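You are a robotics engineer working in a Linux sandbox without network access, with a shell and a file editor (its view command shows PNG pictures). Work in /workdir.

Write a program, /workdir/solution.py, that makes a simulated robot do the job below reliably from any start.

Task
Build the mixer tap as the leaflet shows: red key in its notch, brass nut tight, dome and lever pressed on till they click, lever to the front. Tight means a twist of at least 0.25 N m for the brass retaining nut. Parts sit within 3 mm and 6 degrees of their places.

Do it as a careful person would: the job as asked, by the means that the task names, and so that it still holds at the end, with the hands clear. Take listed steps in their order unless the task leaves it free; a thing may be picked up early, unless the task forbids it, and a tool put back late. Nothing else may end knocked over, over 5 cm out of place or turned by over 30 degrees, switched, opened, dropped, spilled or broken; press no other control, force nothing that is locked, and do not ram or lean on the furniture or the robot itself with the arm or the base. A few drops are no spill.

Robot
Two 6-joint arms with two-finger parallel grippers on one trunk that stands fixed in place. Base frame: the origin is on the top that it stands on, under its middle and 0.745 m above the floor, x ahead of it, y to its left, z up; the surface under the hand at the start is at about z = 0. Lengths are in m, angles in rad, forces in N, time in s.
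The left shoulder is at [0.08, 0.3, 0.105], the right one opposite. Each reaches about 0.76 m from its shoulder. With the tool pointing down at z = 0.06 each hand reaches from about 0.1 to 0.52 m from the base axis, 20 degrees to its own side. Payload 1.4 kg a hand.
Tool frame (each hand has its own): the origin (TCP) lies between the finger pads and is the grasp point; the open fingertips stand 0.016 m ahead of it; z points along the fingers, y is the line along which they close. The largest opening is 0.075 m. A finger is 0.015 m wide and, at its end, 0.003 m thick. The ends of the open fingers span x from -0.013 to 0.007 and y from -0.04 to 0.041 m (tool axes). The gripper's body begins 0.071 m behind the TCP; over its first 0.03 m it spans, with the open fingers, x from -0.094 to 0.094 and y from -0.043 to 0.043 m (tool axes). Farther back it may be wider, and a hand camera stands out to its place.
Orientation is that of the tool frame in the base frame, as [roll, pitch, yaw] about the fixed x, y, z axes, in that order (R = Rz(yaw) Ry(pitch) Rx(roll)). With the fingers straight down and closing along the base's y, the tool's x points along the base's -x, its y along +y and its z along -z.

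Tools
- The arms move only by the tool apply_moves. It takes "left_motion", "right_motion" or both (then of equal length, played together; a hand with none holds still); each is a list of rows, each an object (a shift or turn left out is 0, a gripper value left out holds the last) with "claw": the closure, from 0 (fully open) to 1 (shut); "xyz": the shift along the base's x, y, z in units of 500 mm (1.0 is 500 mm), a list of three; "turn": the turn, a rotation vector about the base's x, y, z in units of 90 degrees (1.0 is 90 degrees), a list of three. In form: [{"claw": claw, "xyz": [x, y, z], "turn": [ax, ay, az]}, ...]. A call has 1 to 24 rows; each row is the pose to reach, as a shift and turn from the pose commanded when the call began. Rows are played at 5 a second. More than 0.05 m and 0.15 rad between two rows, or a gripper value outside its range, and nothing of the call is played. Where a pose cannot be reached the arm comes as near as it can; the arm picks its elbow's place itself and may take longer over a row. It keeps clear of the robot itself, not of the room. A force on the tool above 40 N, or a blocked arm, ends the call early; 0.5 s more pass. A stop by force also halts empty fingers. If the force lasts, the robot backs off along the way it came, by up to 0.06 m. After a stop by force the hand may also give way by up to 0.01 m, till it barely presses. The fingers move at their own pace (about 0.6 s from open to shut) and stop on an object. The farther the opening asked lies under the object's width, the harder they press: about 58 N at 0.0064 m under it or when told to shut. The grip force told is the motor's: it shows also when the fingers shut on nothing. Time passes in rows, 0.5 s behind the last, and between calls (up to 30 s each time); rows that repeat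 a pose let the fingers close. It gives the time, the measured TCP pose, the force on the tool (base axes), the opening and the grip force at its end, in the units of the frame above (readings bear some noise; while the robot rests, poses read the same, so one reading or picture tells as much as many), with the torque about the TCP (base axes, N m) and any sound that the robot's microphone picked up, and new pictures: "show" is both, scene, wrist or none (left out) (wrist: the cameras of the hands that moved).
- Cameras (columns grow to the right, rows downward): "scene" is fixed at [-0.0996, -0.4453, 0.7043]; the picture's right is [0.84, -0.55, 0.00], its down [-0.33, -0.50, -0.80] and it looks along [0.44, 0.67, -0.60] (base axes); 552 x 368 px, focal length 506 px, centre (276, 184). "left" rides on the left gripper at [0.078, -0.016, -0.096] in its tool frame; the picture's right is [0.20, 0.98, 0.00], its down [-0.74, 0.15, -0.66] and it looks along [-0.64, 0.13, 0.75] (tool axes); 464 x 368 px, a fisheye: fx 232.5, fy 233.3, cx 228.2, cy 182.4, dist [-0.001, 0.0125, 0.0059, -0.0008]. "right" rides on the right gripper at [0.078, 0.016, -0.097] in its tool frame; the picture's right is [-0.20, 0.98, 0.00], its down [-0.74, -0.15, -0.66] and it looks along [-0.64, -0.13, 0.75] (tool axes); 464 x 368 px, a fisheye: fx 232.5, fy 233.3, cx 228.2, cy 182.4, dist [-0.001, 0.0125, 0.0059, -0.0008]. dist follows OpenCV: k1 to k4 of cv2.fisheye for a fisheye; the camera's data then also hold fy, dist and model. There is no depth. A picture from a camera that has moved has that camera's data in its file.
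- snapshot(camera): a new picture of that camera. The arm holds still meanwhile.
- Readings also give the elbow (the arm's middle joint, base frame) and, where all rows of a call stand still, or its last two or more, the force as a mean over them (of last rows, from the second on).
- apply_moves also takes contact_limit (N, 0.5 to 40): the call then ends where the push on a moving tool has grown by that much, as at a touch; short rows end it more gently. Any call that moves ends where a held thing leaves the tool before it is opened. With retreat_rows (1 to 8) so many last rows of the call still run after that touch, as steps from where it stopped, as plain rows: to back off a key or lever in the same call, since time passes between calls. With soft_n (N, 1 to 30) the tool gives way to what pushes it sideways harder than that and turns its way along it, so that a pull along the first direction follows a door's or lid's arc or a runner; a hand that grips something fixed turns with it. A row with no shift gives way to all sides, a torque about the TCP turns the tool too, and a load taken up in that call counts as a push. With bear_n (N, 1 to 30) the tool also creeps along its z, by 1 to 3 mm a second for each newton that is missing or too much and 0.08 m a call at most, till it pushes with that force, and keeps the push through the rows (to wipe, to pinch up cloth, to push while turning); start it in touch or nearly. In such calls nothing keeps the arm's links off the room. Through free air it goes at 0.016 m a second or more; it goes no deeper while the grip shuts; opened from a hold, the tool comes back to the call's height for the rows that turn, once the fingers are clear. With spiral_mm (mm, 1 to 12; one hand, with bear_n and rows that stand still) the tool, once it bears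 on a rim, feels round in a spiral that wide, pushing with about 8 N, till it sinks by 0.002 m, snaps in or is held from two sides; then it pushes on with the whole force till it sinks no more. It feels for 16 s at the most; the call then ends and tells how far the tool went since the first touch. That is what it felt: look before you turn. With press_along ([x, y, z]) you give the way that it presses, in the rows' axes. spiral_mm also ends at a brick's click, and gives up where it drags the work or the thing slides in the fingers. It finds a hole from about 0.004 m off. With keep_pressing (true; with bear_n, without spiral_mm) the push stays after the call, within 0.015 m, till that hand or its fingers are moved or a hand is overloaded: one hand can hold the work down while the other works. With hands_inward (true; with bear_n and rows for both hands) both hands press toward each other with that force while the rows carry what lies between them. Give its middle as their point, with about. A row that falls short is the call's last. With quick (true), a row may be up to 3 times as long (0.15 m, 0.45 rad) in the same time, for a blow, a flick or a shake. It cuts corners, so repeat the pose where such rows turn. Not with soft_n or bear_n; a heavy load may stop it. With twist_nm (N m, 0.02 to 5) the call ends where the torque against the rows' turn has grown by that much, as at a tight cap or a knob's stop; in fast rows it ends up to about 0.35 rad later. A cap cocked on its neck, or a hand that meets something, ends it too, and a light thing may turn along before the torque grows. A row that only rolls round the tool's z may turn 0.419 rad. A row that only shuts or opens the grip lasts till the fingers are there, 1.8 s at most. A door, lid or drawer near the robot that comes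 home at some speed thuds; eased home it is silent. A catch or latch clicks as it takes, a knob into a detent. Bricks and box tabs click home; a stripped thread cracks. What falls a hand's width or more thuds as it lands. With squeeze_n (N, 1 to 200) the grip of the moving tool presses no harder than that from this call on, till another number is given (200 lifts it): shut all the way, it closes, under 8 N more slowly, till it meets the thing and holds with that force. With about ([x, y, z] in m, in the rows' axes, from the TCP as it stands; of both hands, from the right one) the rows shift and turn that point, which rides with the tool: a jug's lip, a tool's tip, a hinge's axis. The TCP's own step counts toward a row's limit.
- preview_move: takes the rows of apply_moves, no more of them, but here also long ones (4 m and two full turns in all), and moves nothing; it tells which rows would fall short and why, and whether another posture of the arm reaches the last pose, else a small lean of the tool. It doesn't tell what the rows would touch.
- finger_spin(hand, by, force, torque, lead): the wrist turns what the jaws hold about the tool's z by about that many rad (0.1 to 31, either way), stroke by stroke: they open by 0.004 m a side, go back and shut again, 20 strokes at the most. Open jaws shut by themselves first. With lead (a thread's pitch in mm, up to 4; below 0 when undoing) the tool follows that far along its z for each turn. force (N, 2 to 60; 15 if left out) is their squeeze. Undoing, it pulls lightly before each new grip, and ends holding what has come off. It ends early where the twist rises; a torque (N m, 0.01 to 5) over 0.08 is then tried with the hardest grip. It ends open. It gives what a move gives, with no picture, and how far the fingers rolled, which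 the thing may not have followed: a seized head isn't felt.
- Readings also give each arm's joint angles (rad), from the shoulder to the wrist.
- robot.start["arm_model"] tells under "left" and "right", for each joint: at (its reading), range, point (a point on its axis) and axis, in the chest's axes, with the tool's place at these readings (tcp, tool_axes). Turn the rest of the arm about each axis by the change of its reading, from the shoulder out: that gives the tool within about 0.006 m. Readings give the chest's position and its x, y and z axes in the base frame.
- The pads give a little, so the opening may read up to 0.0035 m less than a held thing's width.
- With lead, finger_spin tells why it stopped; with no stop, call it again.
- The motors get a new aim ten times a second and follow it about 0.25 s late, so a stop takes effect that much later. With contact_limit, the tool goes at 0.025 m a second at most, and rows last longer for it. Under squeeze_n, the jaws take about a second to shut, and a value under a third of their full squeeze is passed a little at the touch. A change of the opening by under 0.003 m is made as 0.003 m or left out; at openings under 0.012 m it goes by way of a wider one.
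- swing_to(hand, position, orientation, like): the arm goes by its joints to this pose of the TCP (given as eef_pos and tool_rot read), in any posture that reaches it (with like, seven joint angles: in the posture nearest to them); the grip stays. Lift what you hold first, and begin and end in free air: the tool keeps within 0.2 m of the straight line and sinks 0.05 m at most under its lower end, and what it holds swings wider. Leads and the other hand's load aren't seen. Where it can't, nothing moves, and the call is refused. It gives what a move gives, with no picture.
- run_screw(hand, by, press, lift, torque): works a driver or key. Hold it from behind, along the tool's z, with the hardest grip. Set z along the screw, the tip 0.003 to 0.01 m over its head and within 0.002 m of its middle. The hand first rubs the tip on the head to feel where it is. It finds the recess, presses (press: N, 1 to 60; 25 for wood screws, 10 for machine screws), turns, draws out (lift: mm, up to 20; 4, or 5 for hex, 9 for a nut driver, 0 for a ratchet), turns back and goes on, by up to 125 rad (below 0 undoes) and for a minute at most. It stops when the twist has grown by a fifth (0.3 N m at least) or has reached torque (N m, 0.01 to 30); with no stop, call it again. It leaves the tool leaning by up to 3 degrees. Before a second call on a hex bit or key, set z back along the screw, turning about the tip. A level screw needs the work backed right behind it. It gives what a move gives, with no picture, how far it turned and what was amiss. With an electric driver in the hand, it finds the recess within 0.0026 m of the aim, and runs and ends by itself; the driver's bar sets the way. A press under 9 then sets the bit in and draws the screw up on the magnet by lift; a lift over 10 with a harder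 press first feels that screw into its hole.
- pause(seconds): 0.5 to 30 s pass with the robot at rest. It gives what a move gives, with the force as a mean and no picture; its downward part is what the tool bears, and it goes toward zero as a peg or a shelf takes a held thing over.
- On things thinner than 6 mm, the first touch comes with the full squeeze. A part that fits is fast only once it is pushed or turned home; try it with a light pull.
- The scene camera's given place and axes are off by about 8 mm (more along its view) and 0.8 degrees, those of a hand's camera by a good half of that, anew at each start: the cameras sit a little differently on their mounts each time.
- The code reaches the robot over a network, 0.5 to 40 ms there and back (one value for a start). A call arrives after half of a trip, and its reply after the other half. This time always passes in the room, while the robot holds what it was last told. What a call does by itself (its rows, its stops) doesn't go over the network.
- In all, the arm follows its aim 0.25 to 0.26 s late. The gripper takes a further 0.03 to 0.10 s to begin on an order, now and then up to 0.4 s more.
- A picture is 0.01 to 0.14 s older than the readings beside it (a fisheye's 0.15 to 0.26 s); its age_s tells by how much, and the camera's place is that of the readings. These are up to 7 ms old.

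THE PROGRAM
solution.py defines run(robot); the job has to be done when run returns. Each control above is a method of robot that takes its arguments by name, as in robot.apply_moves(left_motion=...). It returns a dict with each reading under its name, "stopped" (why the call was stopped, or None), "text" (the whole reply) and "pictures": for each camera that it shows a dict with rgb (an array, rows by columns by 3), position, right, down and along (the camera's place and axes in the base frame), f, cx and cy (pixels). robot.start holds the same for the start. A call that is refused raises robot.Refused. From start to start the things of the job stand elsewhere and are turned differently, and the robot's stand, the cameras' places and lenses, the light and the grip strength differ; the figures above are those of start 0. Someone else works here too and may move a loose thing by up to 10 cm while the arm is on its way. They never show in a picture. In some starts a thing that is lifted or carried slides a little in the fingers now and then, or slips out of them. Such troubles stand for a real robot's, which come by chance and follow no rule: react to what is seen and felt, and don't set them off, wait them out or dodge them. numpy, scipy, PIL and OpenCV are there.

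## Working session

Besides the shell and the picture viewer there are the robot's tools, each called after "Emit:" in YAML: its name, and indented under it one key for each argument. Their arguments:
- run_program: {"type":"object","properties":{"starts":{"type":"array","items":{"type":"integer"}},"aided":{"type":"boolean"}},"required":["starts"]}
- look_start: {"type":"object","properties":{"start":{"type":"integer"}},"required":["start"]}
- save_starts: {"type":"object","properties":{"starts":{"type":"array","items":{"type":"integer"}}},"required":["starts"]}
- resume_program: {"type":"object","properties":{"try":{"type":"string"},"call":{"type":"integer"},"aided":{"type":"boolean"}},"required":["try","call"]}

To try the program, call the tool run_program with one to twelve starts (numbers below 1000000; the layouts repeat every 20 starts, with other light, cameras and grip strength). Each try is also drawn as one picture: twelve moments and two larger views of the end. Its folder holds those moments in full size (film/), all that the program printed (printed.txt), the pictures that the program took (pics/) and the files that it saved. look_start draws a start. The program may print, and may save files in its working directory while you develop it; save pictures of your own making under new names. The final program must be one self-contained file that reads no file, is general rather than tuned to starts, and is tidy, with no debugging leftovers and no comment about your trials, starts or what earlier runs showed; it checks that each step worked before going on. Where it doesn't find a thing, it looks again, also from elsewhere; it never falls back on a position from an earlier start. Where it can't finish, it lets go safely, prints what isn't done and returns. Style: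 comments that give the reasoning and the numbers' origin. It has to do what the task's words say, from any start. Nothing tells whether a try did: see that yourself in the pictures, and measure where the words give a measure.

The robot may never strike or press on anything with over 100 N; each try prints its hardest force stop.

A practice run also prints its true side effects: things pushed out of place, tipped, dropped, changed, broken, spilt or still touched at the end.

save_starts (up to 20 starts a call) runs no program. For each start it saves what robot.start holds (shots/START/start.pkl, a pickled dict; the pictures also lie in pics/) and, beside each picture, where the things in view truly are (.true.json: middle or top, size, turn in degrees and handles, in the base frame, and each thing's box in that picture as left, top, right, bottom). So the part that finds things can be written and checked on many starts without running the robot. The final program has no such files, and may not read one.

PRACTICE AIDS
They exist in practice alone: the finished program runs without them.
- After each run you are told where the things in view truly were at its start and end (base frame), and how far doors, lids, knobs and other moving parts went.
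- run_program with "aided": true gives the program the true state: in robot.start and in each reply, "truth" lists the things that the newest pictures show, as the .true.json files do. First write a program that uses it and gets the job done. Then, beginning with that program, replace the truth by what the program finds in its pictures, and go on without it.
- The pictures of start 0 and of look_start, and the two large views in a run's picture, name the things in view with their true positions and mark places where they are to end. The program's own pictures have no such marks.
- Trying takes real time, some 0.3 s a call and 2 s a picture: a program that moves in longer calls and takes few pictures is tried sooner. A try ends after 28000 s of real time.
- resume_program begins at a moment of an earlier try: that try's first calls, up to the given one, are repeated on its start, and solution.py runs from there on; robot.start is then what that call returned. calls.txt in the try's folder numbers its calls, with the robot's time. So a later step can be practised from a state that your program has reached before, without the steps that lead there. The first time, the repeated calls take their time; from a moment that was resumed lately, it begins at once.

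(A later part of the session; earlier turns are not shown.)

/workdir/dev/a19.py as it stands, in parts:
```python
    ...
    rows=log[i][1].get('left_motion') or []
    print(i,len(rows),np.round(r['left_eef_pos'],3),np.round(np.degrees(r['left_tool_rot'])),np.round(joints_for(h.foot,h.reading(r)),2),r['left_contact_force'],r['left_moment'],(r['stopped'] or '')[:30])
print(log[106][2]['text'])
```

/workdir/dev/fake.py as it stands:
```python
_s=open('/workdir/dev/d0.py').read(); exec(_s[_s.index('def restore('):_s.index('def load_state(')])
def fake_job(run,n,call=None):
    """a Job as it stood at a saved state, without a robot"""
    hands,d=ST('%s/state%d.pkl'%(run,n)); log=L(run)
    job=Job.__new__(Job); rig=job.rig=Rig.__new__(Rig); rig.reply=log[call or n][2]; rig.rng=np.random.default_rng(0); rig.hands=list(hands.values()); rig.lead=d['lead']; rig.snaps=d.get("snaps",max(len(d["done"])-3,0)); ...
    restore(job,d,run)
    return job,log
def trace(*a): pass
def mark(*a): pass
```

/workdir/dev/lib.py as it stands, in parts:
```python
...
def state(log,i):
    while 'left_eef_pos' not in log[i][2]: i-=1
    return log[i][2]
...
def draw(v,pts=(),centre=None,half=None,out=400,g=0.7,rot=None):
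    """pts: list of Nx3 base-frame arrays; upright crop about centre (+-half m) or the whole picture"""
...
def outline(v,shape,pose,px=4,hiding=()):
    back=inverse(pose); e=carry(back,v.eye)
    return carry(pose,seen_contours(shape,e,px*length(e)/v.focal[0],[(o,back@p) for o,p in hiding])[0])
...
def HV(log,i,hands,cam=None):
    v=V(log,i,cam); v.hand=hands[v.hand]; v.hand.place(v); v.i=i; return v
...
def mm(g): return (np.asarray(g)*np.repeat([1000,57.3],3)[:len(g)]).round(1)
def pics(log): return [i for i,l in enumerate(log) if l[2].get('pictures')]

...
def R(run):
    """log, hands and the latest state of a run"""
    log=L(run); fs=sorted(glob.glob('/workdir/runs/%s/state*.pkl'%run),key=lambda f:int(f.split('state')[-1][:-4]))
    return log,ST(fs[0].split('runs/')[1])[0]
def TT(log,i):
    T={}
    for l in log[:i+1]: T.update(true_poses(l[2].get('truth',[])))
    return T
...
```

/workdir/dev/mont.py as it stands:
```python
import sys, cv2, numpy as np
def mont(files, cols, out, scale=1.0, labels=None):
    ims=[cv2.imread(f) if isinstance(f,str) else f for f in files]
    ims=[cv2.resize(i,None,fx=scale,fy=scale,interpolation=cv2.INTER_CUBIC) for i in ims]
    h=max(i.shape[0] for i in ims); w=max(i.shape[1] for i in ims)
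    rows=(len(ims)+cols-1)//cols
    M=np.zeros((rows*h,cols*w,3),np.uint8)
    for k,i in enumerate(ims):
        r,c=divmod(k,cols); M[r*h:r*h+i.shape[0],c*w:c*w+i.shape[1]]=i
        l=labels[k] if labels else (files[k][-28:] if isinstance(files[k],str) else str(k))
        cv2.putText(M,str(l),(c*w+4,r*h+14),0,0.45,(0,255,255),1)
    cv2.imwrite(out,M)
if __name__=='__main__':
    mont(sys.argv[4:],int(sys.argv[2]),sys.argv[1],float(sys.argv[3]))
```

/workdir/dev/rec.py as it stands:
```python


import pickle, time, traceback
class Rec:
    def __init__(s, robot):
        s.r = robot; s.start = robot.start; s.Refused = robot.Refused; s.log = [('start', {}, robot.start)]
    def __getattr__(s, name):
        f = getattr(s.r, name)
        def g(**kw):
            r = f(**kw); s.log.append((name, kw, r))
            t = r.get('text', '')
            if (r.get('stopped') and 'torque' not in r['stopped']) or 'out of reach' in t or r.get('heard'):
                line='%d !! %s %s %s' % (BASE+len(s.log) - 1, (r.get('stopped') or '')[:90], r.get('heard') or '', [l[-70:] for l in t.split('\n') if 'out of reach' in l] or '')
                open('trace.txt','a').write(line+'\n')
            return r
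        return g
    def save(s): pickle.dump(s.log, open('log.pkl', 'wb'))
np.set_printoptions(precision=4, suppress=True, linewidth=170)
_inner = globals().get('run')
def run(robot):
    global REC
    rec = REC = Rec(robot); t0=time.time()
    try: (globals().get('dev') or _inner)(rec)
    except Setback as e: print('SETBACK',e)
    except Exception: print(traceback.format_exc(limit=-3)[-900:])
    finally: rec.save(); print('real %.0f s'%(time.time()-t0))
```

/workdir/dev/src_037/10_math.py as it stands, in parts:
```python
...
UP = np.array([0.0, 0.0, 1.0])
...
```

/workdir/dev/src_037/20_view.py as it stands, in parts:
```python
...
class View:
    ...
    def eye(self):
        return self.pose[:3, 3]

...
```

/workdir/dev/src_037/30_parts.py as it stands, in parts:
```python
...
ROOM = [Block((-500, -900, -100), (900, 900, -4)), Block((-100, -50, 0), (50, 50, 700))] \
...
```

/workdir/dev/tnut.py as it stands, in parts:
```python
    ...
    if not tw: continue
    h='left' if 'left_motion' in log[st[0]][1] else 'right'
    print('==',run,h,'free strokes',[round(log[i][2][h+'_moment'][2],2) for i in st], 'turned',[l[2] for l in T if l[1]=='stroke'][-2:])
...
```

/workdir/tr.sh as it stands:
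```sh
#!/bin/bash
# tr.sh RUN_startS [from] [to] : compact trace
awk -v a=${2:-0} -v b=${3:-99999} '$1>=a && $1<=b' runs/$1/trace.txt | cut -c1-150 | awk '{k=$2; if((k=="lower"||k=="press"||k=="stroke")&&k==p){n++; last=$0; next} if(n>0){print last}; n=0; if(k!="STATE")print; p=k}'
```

```bash
cd /workdir && ./tr.sh 038_start47 181 280 | grep -v "find [nld]"; ./tr.sh 038_start43 144 232 | grep -v "find [cnld]"; ./tr.sh 038_start46 54 139 | grep -v "find [cnld]"; cat > dev/t47.py <<'E'
exec(open('/workdir/dev/lib.py').read()); exec(open('/workdir/dev/fake.py').read())
log,H=R('038_start47'); ims=[]
for i in [k for k in pics(log) if 181<k<=186 or 218<k<=222 or 254<k<=276]:
    v=HV(log,i,H); T=TT(log,i)['cartridge']; ims.append(draw(v,[],centre=T[:3,3]+0.035*UP,half=0.06,out=300)); print(i)
mont(ims,4,'/workdir/viz/hem.png')
E
OMP_NUM_THREADS=1 python3 dev/t47.py
```

```text
181 see tap [0.2 0.4 -0.2 0.2 0.1 0.1] 0.64
181 on tap spout [0.3 0.8 -73.2 1.1 0.4 -1.9] 0.43 [0.1 0.9 -71.7 0 0.3 -2.2] 0.44 T([0.372, 0.051, 0.113], 7.0, 2, 0.065)
181 plan cartridge right 4.30 16.00 False False
185 see cartridge [1.4 1.2 0.3 -0.8 0.1 -0.5] 0.23 T([0.433, -0.043, 0.043], -88.0, 0, 0.009)
185 setback the cartridge is not where it was
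218 tap [363.6 133 143.4 -0.3 -0.1 8.3] 0.44
218 find cartridge [434.2 -42.6 12.5 -0 -0 -90] 0.56 1.0306054 T([0.433, -0.043, 0.043], -88.0, 0, 0.009)
218 plan cartridge right 6.76 16.00 False False
221 see cartridge [2.1 0.8 -0.5 -0.5 -1 -0.6] 0.23 T([0.433, -0.043, 0.043], -88.0, 0, 0.009)
221 setback the cartridge is not where it was
254 tap [363.6 133.2 143.2 -0.3 -0.1 8.2] 0.45
254 find cartridge [433.5 -42.6 13 -0 -0 -90] 0.57 0.93550974 T([0.433, -0.043, 0.043], -88.0, 0, 0.009)
254 plan cartridge right 9.09 16.00 False False
257 see cartridge [1.7 0.9 0.6 -0.5 0.1 -1.1] 0.34 T([0.433, -0.043, 0.043], -88.0, 0, 0.009)
263 see cartridge [0.6 0.4 -1.4 -0.5 -1.9 1.4] 0.38 T([0.433, -0.043, 0.043], -88.0, 0, 0.009)
269 see cartridge [-0 0 -0.6 0 0.3 1.1] 0.52 T([0.433, -0.043, 0.043], -88.0, 0, 0.009)
275 held [-1.3 -0 -0.7 0 0.3 -0] 0.22 T([0.429, -0.044, 0.091], -89.0, 1, 0.057)
275 setback the cartridge has slipped in the fingers
144 find spout [162.1 -77.8 6.1 1.9 -24.5 -171.9] 0.51 1.00 T([0.15, 0.012, 0.029], -173.0, 16, -0.045)
144 plan spout left 1.73 20.00 True False
147 see spout [-0.3 -2 0.2 -0.4 1.5 2.5] 0.52 T([0.15, 0.012, 0.029], -173.0, 16, -0.045)
150 see spout [-0.4 0.4 0.2 -0.2 0.1 -0] 0.45 T([0.15, 0.012, 0.029], -173.0, 16, -0.045)
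155 see spout [-0 1.3 0.6 0.2 -0.5 0.4] 0.40 T([0.15, 0.012, 0.029], -173.0, 16, -0.045)
160 held [-0.4 0.3 -0.3 0.4 -1.5 -0.4] 0.42 T([0.145, 0.033, 0.066], -172.0, 15, -0.006)
162 held [0.4 0.1 0.6 -0 -5.3 -0.7] 0.53 T([0.294, 0.15, 0.214], -124.0, 7, 0.155)
162 setback the spout has slipped too far in the fingers
177 tap [359.6 108.7 146.1 -0 -0 -124.2] 0.45
179 held [0.2 -0.1 -0.4 -0 -1.1 0.3] 0.44 T([0.114, 0.113, 0.081], -150.0, 15, 0.009)
183 setback the left hand is up against something
200 tap [360.1 110.5 143.3 -0 -0 -123.5] 0.51
202 held [0.4 0.1 -0.2 1.4 13.1 0.9] 0.42 T([0.162, 0.029, 0.096], 179.0, 6, 0.044)
207 lower [0.7 1.3 9.2 0.4 -0 0] [1.6 -2.6 -3.4] T([0.157, 0.016, 0.035], -178.0, 17, -0.041)
214 lower [-0.5 1.8 -0.5 0.5 0.2 0] [-0.9 2.5 4.1] T([0.158, 0.013, 0.029], -179.0, 16, -0.046)
216 !!   ["m can't take that pose from this posture; short by 0.0 m and 0.07 rad)"]
217 plan spout left 2.14 20.00 True False
220 see spout [1.1 0.4 -2 0.6 -0.7 0.1] 0.48 T([0.158, 0.014, 0.029], -179.0, 16, -0.045)
223 see spout [-1.9 -0.1 0.8 -0.6 1.6 0.6] 0.37 T([0.158, 0.014, 0.029], -179.0, 16, -0.045)
226 see spout [0.9 -0.8 0.3 0.2 -1.9 -0.2] 0.37 T([0.158, 0.014, 0.029], -179.0, 16, -0.045)
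231 !! stopped in row 1 (left hand): the held thing left the tool; the commanded pose is now the   
231 setback stopped in row 1 (left hand): the held thing left the tool
54 held [0.9 1.1 3.3 -2.5 -49.7 5.5] 0.43 T([0.338, 0.406, 0.112], -148.0, 68, -0.001)
56 held [-2.7 -0.6 -0.3 -0.1 -9.7 1.5] 0.60 T([0.324, 0.097, 0.191], -46.0, 15, 0.123)
56 see tap [-3.4 -2 0.1 0 -0.4 -0.2] 0.60
61 held [0.2 -0.3 -0.7 0 -0.6 0] 0.68 T([0.317, 0.084, 0.198], -45.0, 1, 0.15)
61 see tap [0.1 1 0.4 -0 -0 0.2] 0.64
63 held [-0 -0 0 0 -0.1 0] 0.64 T([0.317, 0.085, 0.192], -45.0, 1, 0.145)
63 see tap [-0.1 -0.1 -0.5 -0 0.1 -0] 0.65
64 lower [-0.1 -0.8 5.6 0.2 -0.4 -0.5] [4.9 1.7 -1] T([0.316, 0.085, 0.192], -45.0, 1, 0.145)
89 lower [0 -0.8 -66.7 -0.1 0 0.1] [-4.1 -0.5 -2.5] T([0.317, 0.084, 0.12], -44.0, 1, 0.074)
90 press [-0.6 0.2 -69.3 -0.2 0.1 -0.2] [-2.1 -0.4 -4.1] 0.00 T([0.316, 0.085, 0.118], -45.0, 0, 0.071)
98 press [0.8 -1 -71 -0.4 -0.2 0.3] [0.8 1.5 7.5] 10.00 T([0.317, 0.084, 0.114], -44.0, 1, 0.067)
102 see tap [-0.3 -1.1 -2.3 0.1 -0.1 0] 0.62
102 on tap spout [-0.2 0.8 -68.9 0.9 -0.4 -0.5] 0.55 [-0 0.6 -67.7 0.5 -0.8 -0.4] 0.57 T([0.315, 0.085, 0.113], -45.0, 2, 0.064)
102 setback the spout does not sit as it should
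136 tap [374.3 142.9 143.7 0.2 -0.4 -45.4] 0.49
136 find spout [375.4 143.6 71.8 2.7 -1.6 -45.1] 0.55 1.00 T([0.315, 0.085, 0.113], -45.0, 2, 0.064)
139 plan cartridge right 2.88 16.00 False False
185
221
257
263
269
275
```

View /workdir/viz/hem.png

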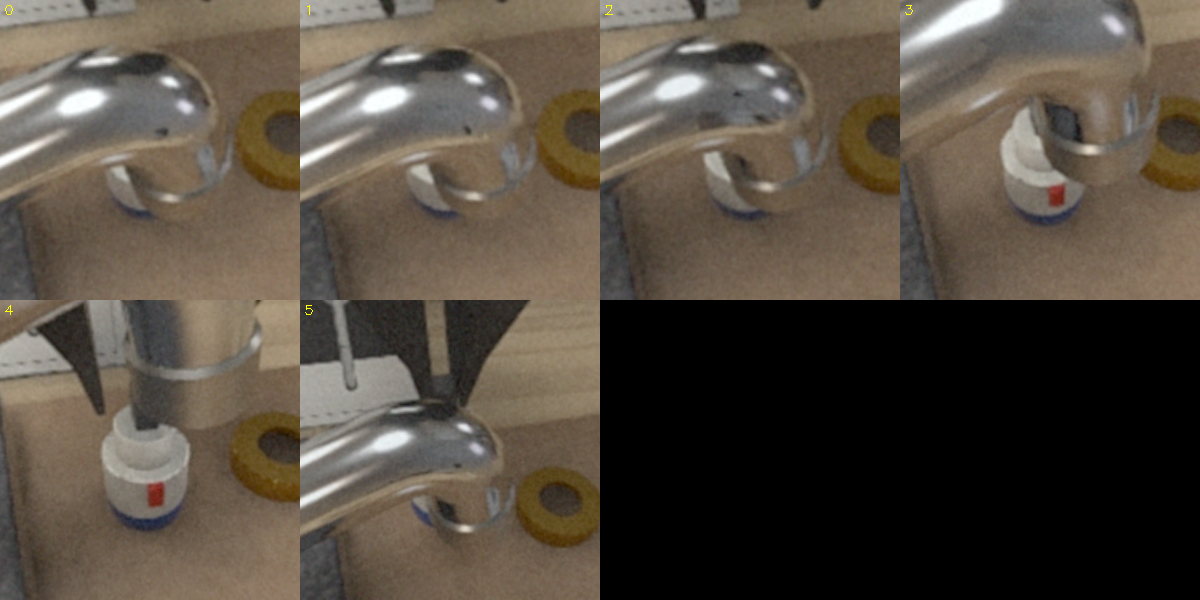

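```bash
cd /workdir && cat > dev/t43.py <<'E'
exec(open('/workdir/dev/lib.py').read()); exec(open('/workdir/dev/fake.py').read())
log,H=R('038_start43'); ims=[]
for i in range(179,186):
    r=log[i][2]; print(i,r['left_eef_pos'],r['left_contact_force'],r['stopped'],r['text'][:150].replace('\n',' '), mm(sum(np.array(x.get('xyz',[0,0,0]))*.5 for x in log[i][1]['left_motion'][-1:])) if 'left_motion' in log[i][1] else '')
for i in [k for k in pics(log) if 178<k<=202]:
    v=HV(log,i,H); ims.append(draw(v,[outline(v,ROOM[1:],np.eye(4),px=6)],out=368)); print(i)
mont(ims[:9],3,'/workdir/viz/hem.png')
E
OMP_NUM_THREADS=1 python3 dev/t43.py
```

```text
179 [0.16, 0.051, 0.0872] [0.6, -1.8, -1.3] None time_s: 376.1 left_eef_pos: [0.16, 0.051, 0.0872] left_tool_rot: [-3.046, 0.407, 2.496] left_contact_force: [0.6, -1.8, -1.3] left_mean force: [0.99,  [0. 0. 0.]
180 [0.1592, 0.0471, 0.0443] [-2.2, 0.7, 1.2] None time_s: 379.1 left_eef_pos: [0.1592, 0.0471, 0.0443] left_tool_rot: [-3.051, 0.349, 2.492] left_contact_force: [-2.2, 0.7, 1.2] left_moment: [0.47, 0. [  7.7 -16.4 -40.9]
181 [0.1657, 0.0356, 0.0445] [-2.7, 3.7, -2.5] None time_s: 379.9 left_eef_pos: [0.1657, 0.0356, 0.0445] left_tool_rot: [-3.032, 0.394, 2.494] left_contact_force: [-2.7, 3.7, -2.5] left_moment: [0.35, 0 [  8.5 -12.5   2. ]
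182 [0.1719, 0.0268, 0.0475] [-0.3, 1.1, -3.8] None time_s: 380.6 left_eef_pos: [0.1719, 0.0268, 0.0475] left_tool_rot: [-3.017, 0.44, 2.511] left_contact_force: [-0.3, 1.1, -3.8] left_moment: [-0.04, 0 [ 1.4 -0.7  1.2]
183 [0.1719, 0.027, 0.0472] [-1.7, 6.0, -5.2] None time_s: 381.6 left_eef_pos: [0.1719, 0.027, 0.0472] left_tool_rot: [-3.014, 0.433, 2.51] left_contact_force: [-1.7, 6.0, -5.2] left_moment: [-0.23, -0 [-3.   5.5 -0.9]
184 [0.1691, 0.0329, 0.0484] [0.9, -1.6, -4.8] None time_s: 382.3 left_eef_pos: [0.1691, 0.0329, 0.0484] left_tool_rot: [-3.025, 0.435, 2.503] left_contact_force: [0.9, -1.6, -4.8] left_moment: [-0.24,  [-4.5  6.9  0.4]
185 [0.17, 0.0339, 0.1879] [-0.8, 2.8, -6.6] None time_s: 387.7 left_eef_pos: [0.17, 0.0339, 0.1879] left_tool_rot: [-3.023, 0.428, 2.51] left_contact_force: [-0.8, 2.8, -6.6] left_moment: [-0.19, -0. [  1.9   2.3 140.1]
179
188
191
193
195
197
200
202
```

View /workdir/viz/hem.png

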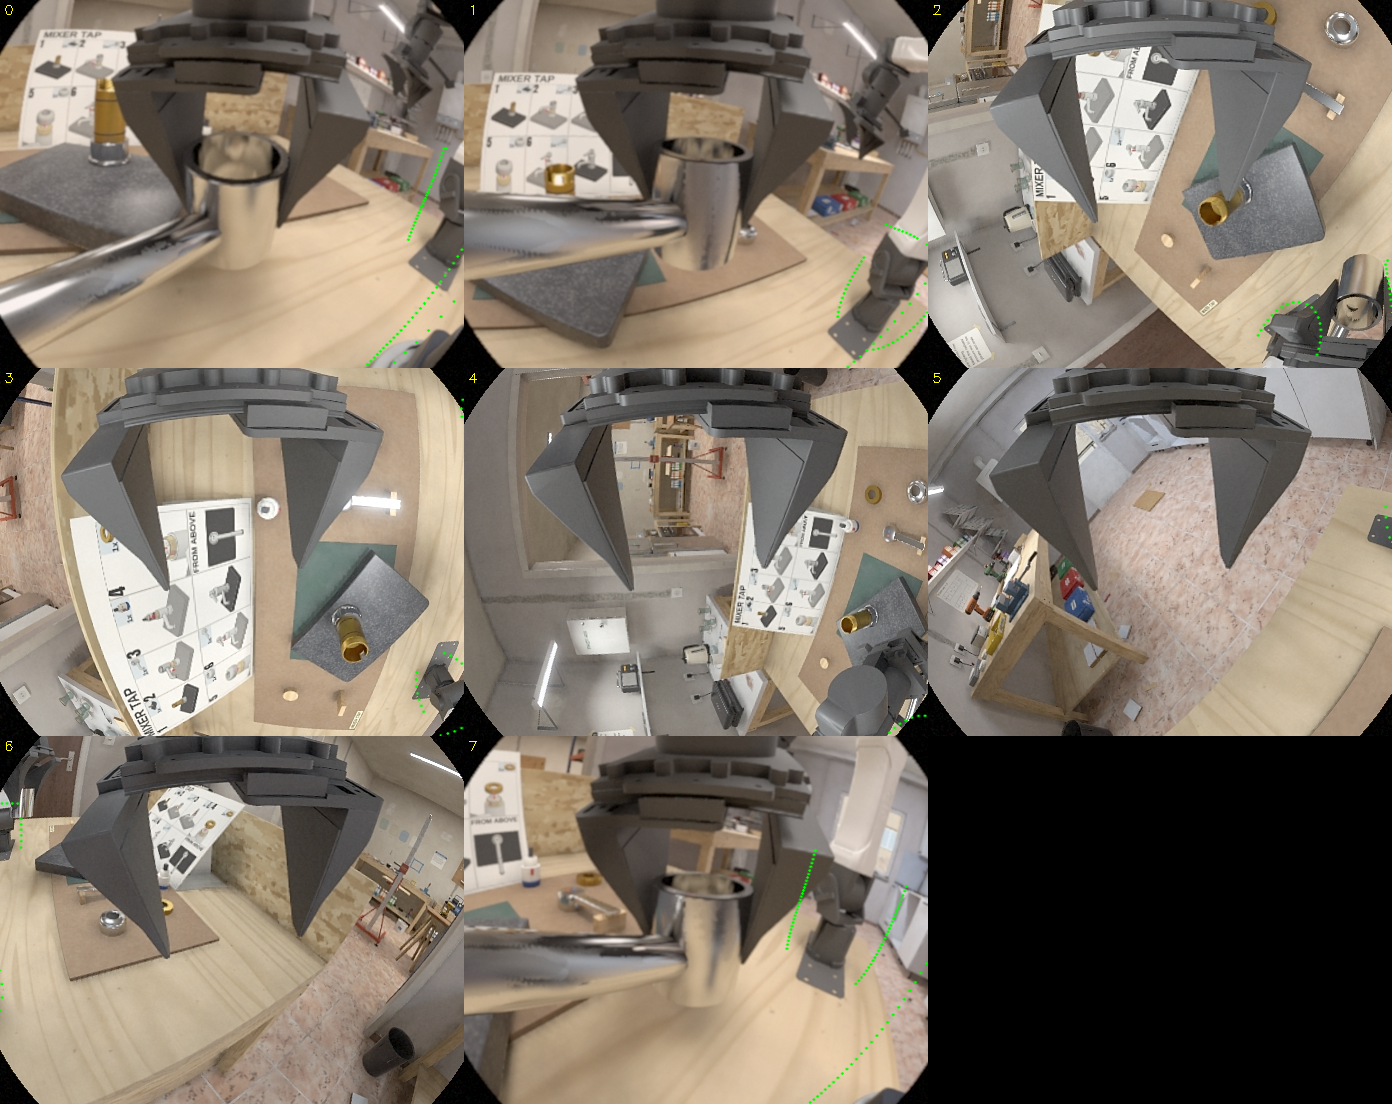

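View /workdir/runs/038_start43/film.png

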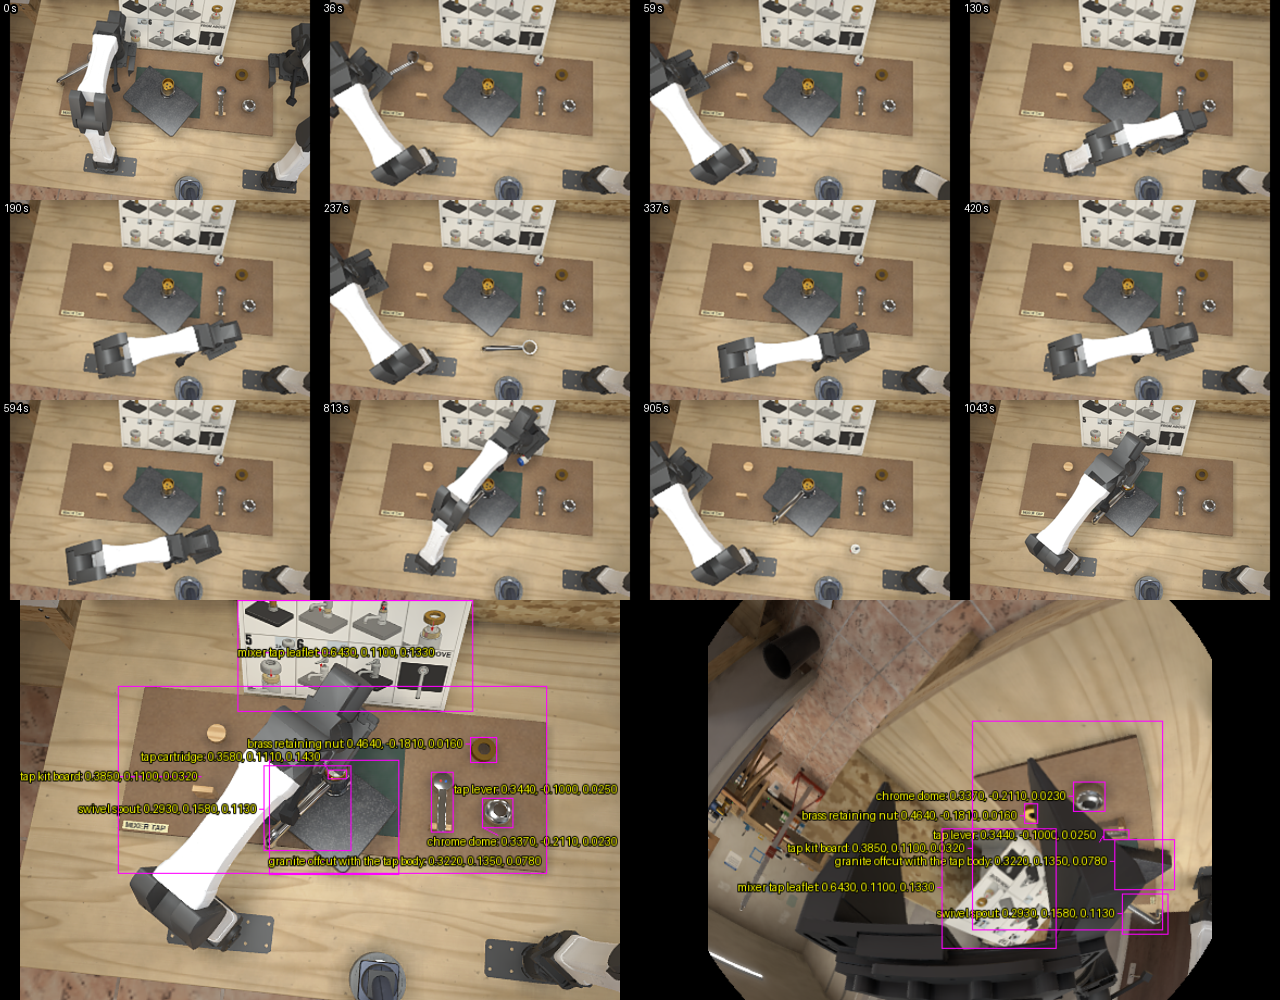

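```bash
cd /workdir; wc -l src/*.py; cat build.sh; ls dev runs | head -100
```

```text
    10 src/00_head.py
   172 src/10_math.py
   327 src/20_view.py
   112 src/30_parts.py
   186 src/40_calib.py
   217 src/50_rig.py
    85 src/60_survey.py
   384 src/65_find.py
   199 src/70_plan.py
    85 src/75_rescue.py
   187 src/80_steps.py
   675 src/90_job.py
  2639 total
#!/bin/bash
# build.sh            -> final program (trace/mark lines stripped)
# build.sh NAME       -> sources + recorder + dev/d0.py + dev/NAME.py (may define dev(robot))
cd /workdir
if [ -z "$1" ]; then cat src/*.py | grep -vE '^\s*(trace|mark)\(' > solution.py
else cat src/*.py dev/rec.py dev/d0.py dev/$1.py > solution.py; fi
python3 -m py_compile solution.py && wc -l solution.py
dev:
a0.py
a19.py
a7.py
a8.py
a8b.py
adome.py
all.py
ba.py
ba2.py
base.py
bot.py
cache
cal4_left.pkl
cal4_right.pkl
calib_with_marks.py.txt
cam.py
chg.py
d0.py
dims.py
dropdata.py
drops.py
e1.py
e2.py
e3.py
e4.py
ed.py
fake.py
falldata.py
faults.py
fdome.py
final_033.py
final_036pre.py
finger.py
full.py
hands0.pkl
kin.py
lev.py
lib.py
lv1.py
lv10.py
lv11.py
lv12.py
lv2.py
lv3.py
lv4.py
lv5.py
lv6.py
lv7.py
lv8.py
lv9.py
lvset.py
m1.py
m2.py
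m3.py
m4.py
mk.sh
mont.py
pivot.py
poses4.pkl
rec.py
s1.py
score.py
spiv.py
src_032
src_033
src_035
src_037
t43.py
t47.py
tafar.py
taim.py
taim2.py
taim3.py
tfall.py
thand.py
thand2.py
thand3.py
theld.py
theld2.py
theld3.py
them.py
tinsp.py
tloc.py
tnut.py
tontap.py
tplan.py
tput.py
tput2.py
tresc.py
undef.py
x.py
x1.py
x2.py
x3.py

runs:
002_start1
003_start0
004_start0
```

```bash
cd /workdir; cat src/00_head.py src/30_parts.py
```

```text
"""Build the mixer tap as its leaflet shows: spout, cartridge, nut, dome, lever.

The arms read their own pose degrees off and the fits have about a millimetre
of play. So the program first measures the arms' errors from the hands'
pictures, and then steers by models of the parts that it lays on the edges in
those pictures. Each step is checked by sight, feel or sound. After a setback
the hands draw back, everything is found anew and the step is tried again.

Units are m, rad and N, except where a comment says mm.
"""


# ---------------------------------------------------------------- the parts
# Sizes in mm, measured in close pictures. A part's origin is the middle of its
# underside and its front (tube, key, blade) points along -y. The tap's origin
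# is the middle of the brass body's upper rim, its notch toward -y.

BOARD_Z = 9 * MM
RIM_Z = 144 * MM
SLAB = [Block((-125, -130.3, -133), (125, 39.7, -105), rounded=12)]
BODY = [Lathe([(0, -105), (28.4, -105, 1), (28.4, -102), (26.5, -100), (26.5, -77, 1), (20.8, -77, 1), (20.8, -15, 1),
               (20.7, -0.4, 1), (18, -0.4, 1), (18, -35, 1), (0, -35)])]


GAPE = 19 * MM      # by so much the jaws are wider than a thing on their way to it


class Part:
    """A loose part: its shape, where the pads take it and how it goes onto the tap.

    width       across the place where the pads take it
    tip         height of the fingertips on it
    entry       height of its underside over the rim where it first can meet the tap
    snug        the same where it is past every edge that it could hang on
    caught      the same below which it only has to be pressed or screwed on
    seat        the same where it is home
    push        the most force (N) that it is pressed with
    waist       a round place (pose, with z along it, and width) to take it by when it has fallen over
    bulk        balls (x, y, z, radius) that cover it
    limb        the solids that stick out of it and that the fingers must miss
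    faint_limb  the same with fewer points, for the gauge by which its pose is measured from close by
    crown       opening and height at which fingertips can press on it from above
    stances     its poses on level ground, the usual one first
    """

    def __init__(self, name, core, width, tip, entry, snug, caught, seat, push, waist, bulk,
                 limb=(), faint_limb=None, crown=None, stances=(shift(),)):
        self.name, self.core, self.limb, self.shape = name, core, list(limb), core + list(limb)
        self.gauge = self.shape if faint_limb is None else core + faint_limb
        self.push, self.stances = push, np.array(stances)
        self.width, self.tip, self.entry, self.snug, self.caught, self.seat = np.array([width, tip, entry, snug, caught, seat]) * MM
        self.waist, self.waist_width = waist[0], waist[1] * MM
        self.gape = self.width + GAPE
        self.bulk = np.array(bulk) * MM
        self.crown = None if crown is None else np.array(crown) * MM
        self.keyed = len(self.shape) > 1

    def skin(self):
        """Points spread evenly over its surface."""
        centres, radii = self.bulk[:, :3], self.bulk[:, 3:]
        points = np.random.default_rng(0).uniform((centres - radii).min(0), (centres + radii).max(0), (30000, 3))
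        points = points[np.abs(distance_to(self.shape, points)) < 0.7 * MM]
        chosen = [0]
        for _ in range(90):
            chosen.append(length(points[:, None] - points[chosen]).min(1).argmax())
        return points[chosen]

    @property
    def middle(self):
        return pose_of((self.skin.min(0) + self.skin.max(0)) / 2 * [0, bool(self.limb), 1])

    def tumbled_doubt(self, slide, tilt):
        """Doubts about its middle when it may lie any way: a limb's far end is no less sure than the rest."""
        swing = min(tilt, slide / length(self.skin - self.middle[:3, 3]).max())
        return [slide] * 3 + ([swing, tilt, swing] if self.limb else [tilt, tilt, 0])


SPOUT = Part("spout", [Lathe([(21.45, 0, 1), (25.6, 0, 1), (25.6, 59.5, 1), (21.45, 59.5, 1)])],
             width=51, tip=14, entry=0, snug=-66, caught=-69, seat=-74.5, push=10,
             waist=(shift(0, -65 * MM, 44.7 * MM) @ turn(0, 67.5 * DEG), 19),
             bulk=[(0, 0, 18, 29), (0, 0, 40, 29), (0, -178, 58, 13), (0, -172, 79, 13)]
             + [(0, -y, 16 + 0.42 * y, 12) for y in range(40, 160, 16)],
             limb=[rod((0, -27, 29), (0, -155, 82), 9), rod((0, -178, 80), (0, -178, 52), 9)],
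             # Its tube tips it over onto the outlet, unless it stands on its rests.
             stances=[shift(0, 16 * MM, 7 * MM) @ turn(0, 16 * DEG), shift()])
# Taken by the flats of its stem, so that the jaws themselves set the key's direction.
CARTRIDGE = Part("cartridge", [Block((-4, -4.9, 49), (4, 4.9, 66.4)), Block((-2.8, -20.5, 22.3), (2.8, -17, 32.8)),
                               Lathe([(0, 0), (17.1, 0, 1), (17.6, 10.4, 1), (17.6, 34, 1), (11.3, 34, 1), (11.3, 49.2, 1), (0, 49.2)])],
                 width=9, tip=52, entry=0, snug=-8, caught=-24.5, seat=-35, push=26, crown=(0, 66.4),
                 waist=(shift(z=13 * MM), 35), bulk=[(0, 0, 17, 23), (0, 0, 50, 17)])
NUT = Part("nut", [Lathe([(21.3, 0, 1), (23.7, 0, 1), (23.7, 13.2, 1), (11.8, 13.2, 1), (11.8, 10.2, 1), (21.3, 10.2)])],
           width=48, tip=2.5, entry=22, snug=-0.5, caught=-1, seat=-10, push=6, waist=(shift(z=3 * MM), 48),
           bulk=[(x, y, 8, 13) for x in (-10, 10) for y in (-10, 10)])
DOME = Part("dome", [Lathe([(24.8, 0, 1), (27.6, 0, 1), (27.6, 15), (27.2, 18.5), (25.7, 22), (22.4, 25), (18, 26.8),
                            (12.5, 27.9, 1), (12.5, 19.7, 1), (24.8, 17)])],
            width=55, tip=3, entry=14, snug=-5, caught=-3, seat=-15, push=25, crown=(32, 26.5), waist=(shift(z=8 * MM), 55),
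            bulk=[(x, y, 15, 17) for x in (-10, 10) for y in (-10, 10)])
# Chrome walls mirror the board and hardly show; the two dots and the blade's flat top do.
# The blade's long edges tell little along the line of sight, and must not outvote the hub.
BLADE = shift(0, -20 * MM, 21.6 * MM) @ turn(0, -0.073)
BLADE_CORNERS = [((-7.3, -80.3, -2.3), (7.3, 4.2, 2.3)), ((-8.5, -81.5, -0.5), (8.5, 6, 0.5))]
LEVER = Part("lever", [Lathe([(0, 0), (20.3, 0, 1), (20.3, 18), (19.5, 23), (14, 24.9), (7, 25.7), (0, 26)])]
             + [Lathe([(0, 25), (2.45, 25), (2.45, 26, 1), (0, 26)], shift(x * MM)) for x in (-5.15, 5.15)],
             width=40, tip=4, entry=32, snug=25, caught=26, seat=18, push=25, crown=(12, 26), waist=(shift(z=9 * MM), 40),
             bulk=[(0, 0, 16, 21)] + [(0, -y, 20 + 0.075 * y, 11) for y in range(30, 100, 13)],
             limb=[Block(*corners, BLADE) for corners in BLADE_CORNERS],
             faint_limb=[Block(*corners, BLADE, most=11) for corners in BLADE_CORNERS])
PARTS = [SPOUT, CARTRIDGE, NUT, DOME, LEVER]

# The kit board (origin: the middle of its top, x ahead) with its rests, and the
# leaflet that leans back just behind it.
BOARD = [Block((-155, -420, -9), (155, 420, 0))]
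MAT = [Block((-115, -135, 0), (75, 135, 2))]
RESTS = [Lathe([(0, 0), (19.5, 0, 1), (19.5, 15, 1), (0, 15)], shift(60 * MM, 250 * MM)),
         Block((-76, 230, 0), (-64, 270, 55)), Block((-96, -230, 0), (-84, -190, 20))]
LEAFLET = [Block((0, -600, -50), (300, 600, 340), shift(162 * MM) @ turn(1, 25 * DEG))]
# The table, the camera's pole and the arms' own feet. Table and board count as 4 mm
# lower than they are, for fingertips may come that much nearer to them than to other things.
ROOM = [Block((-500, -900, -100), (900, 900, -4)), Block((-100, -50, 0), (50, 50, 700))] \
    + [Lathe([(0, 0), (70, 0), (70, 150), (0, 150)], shift(0.06, y)) for y in (-0.3, 0.3)]
KIT = placed(BOARD, shift(z=-4 * MM)) + RESTS
```

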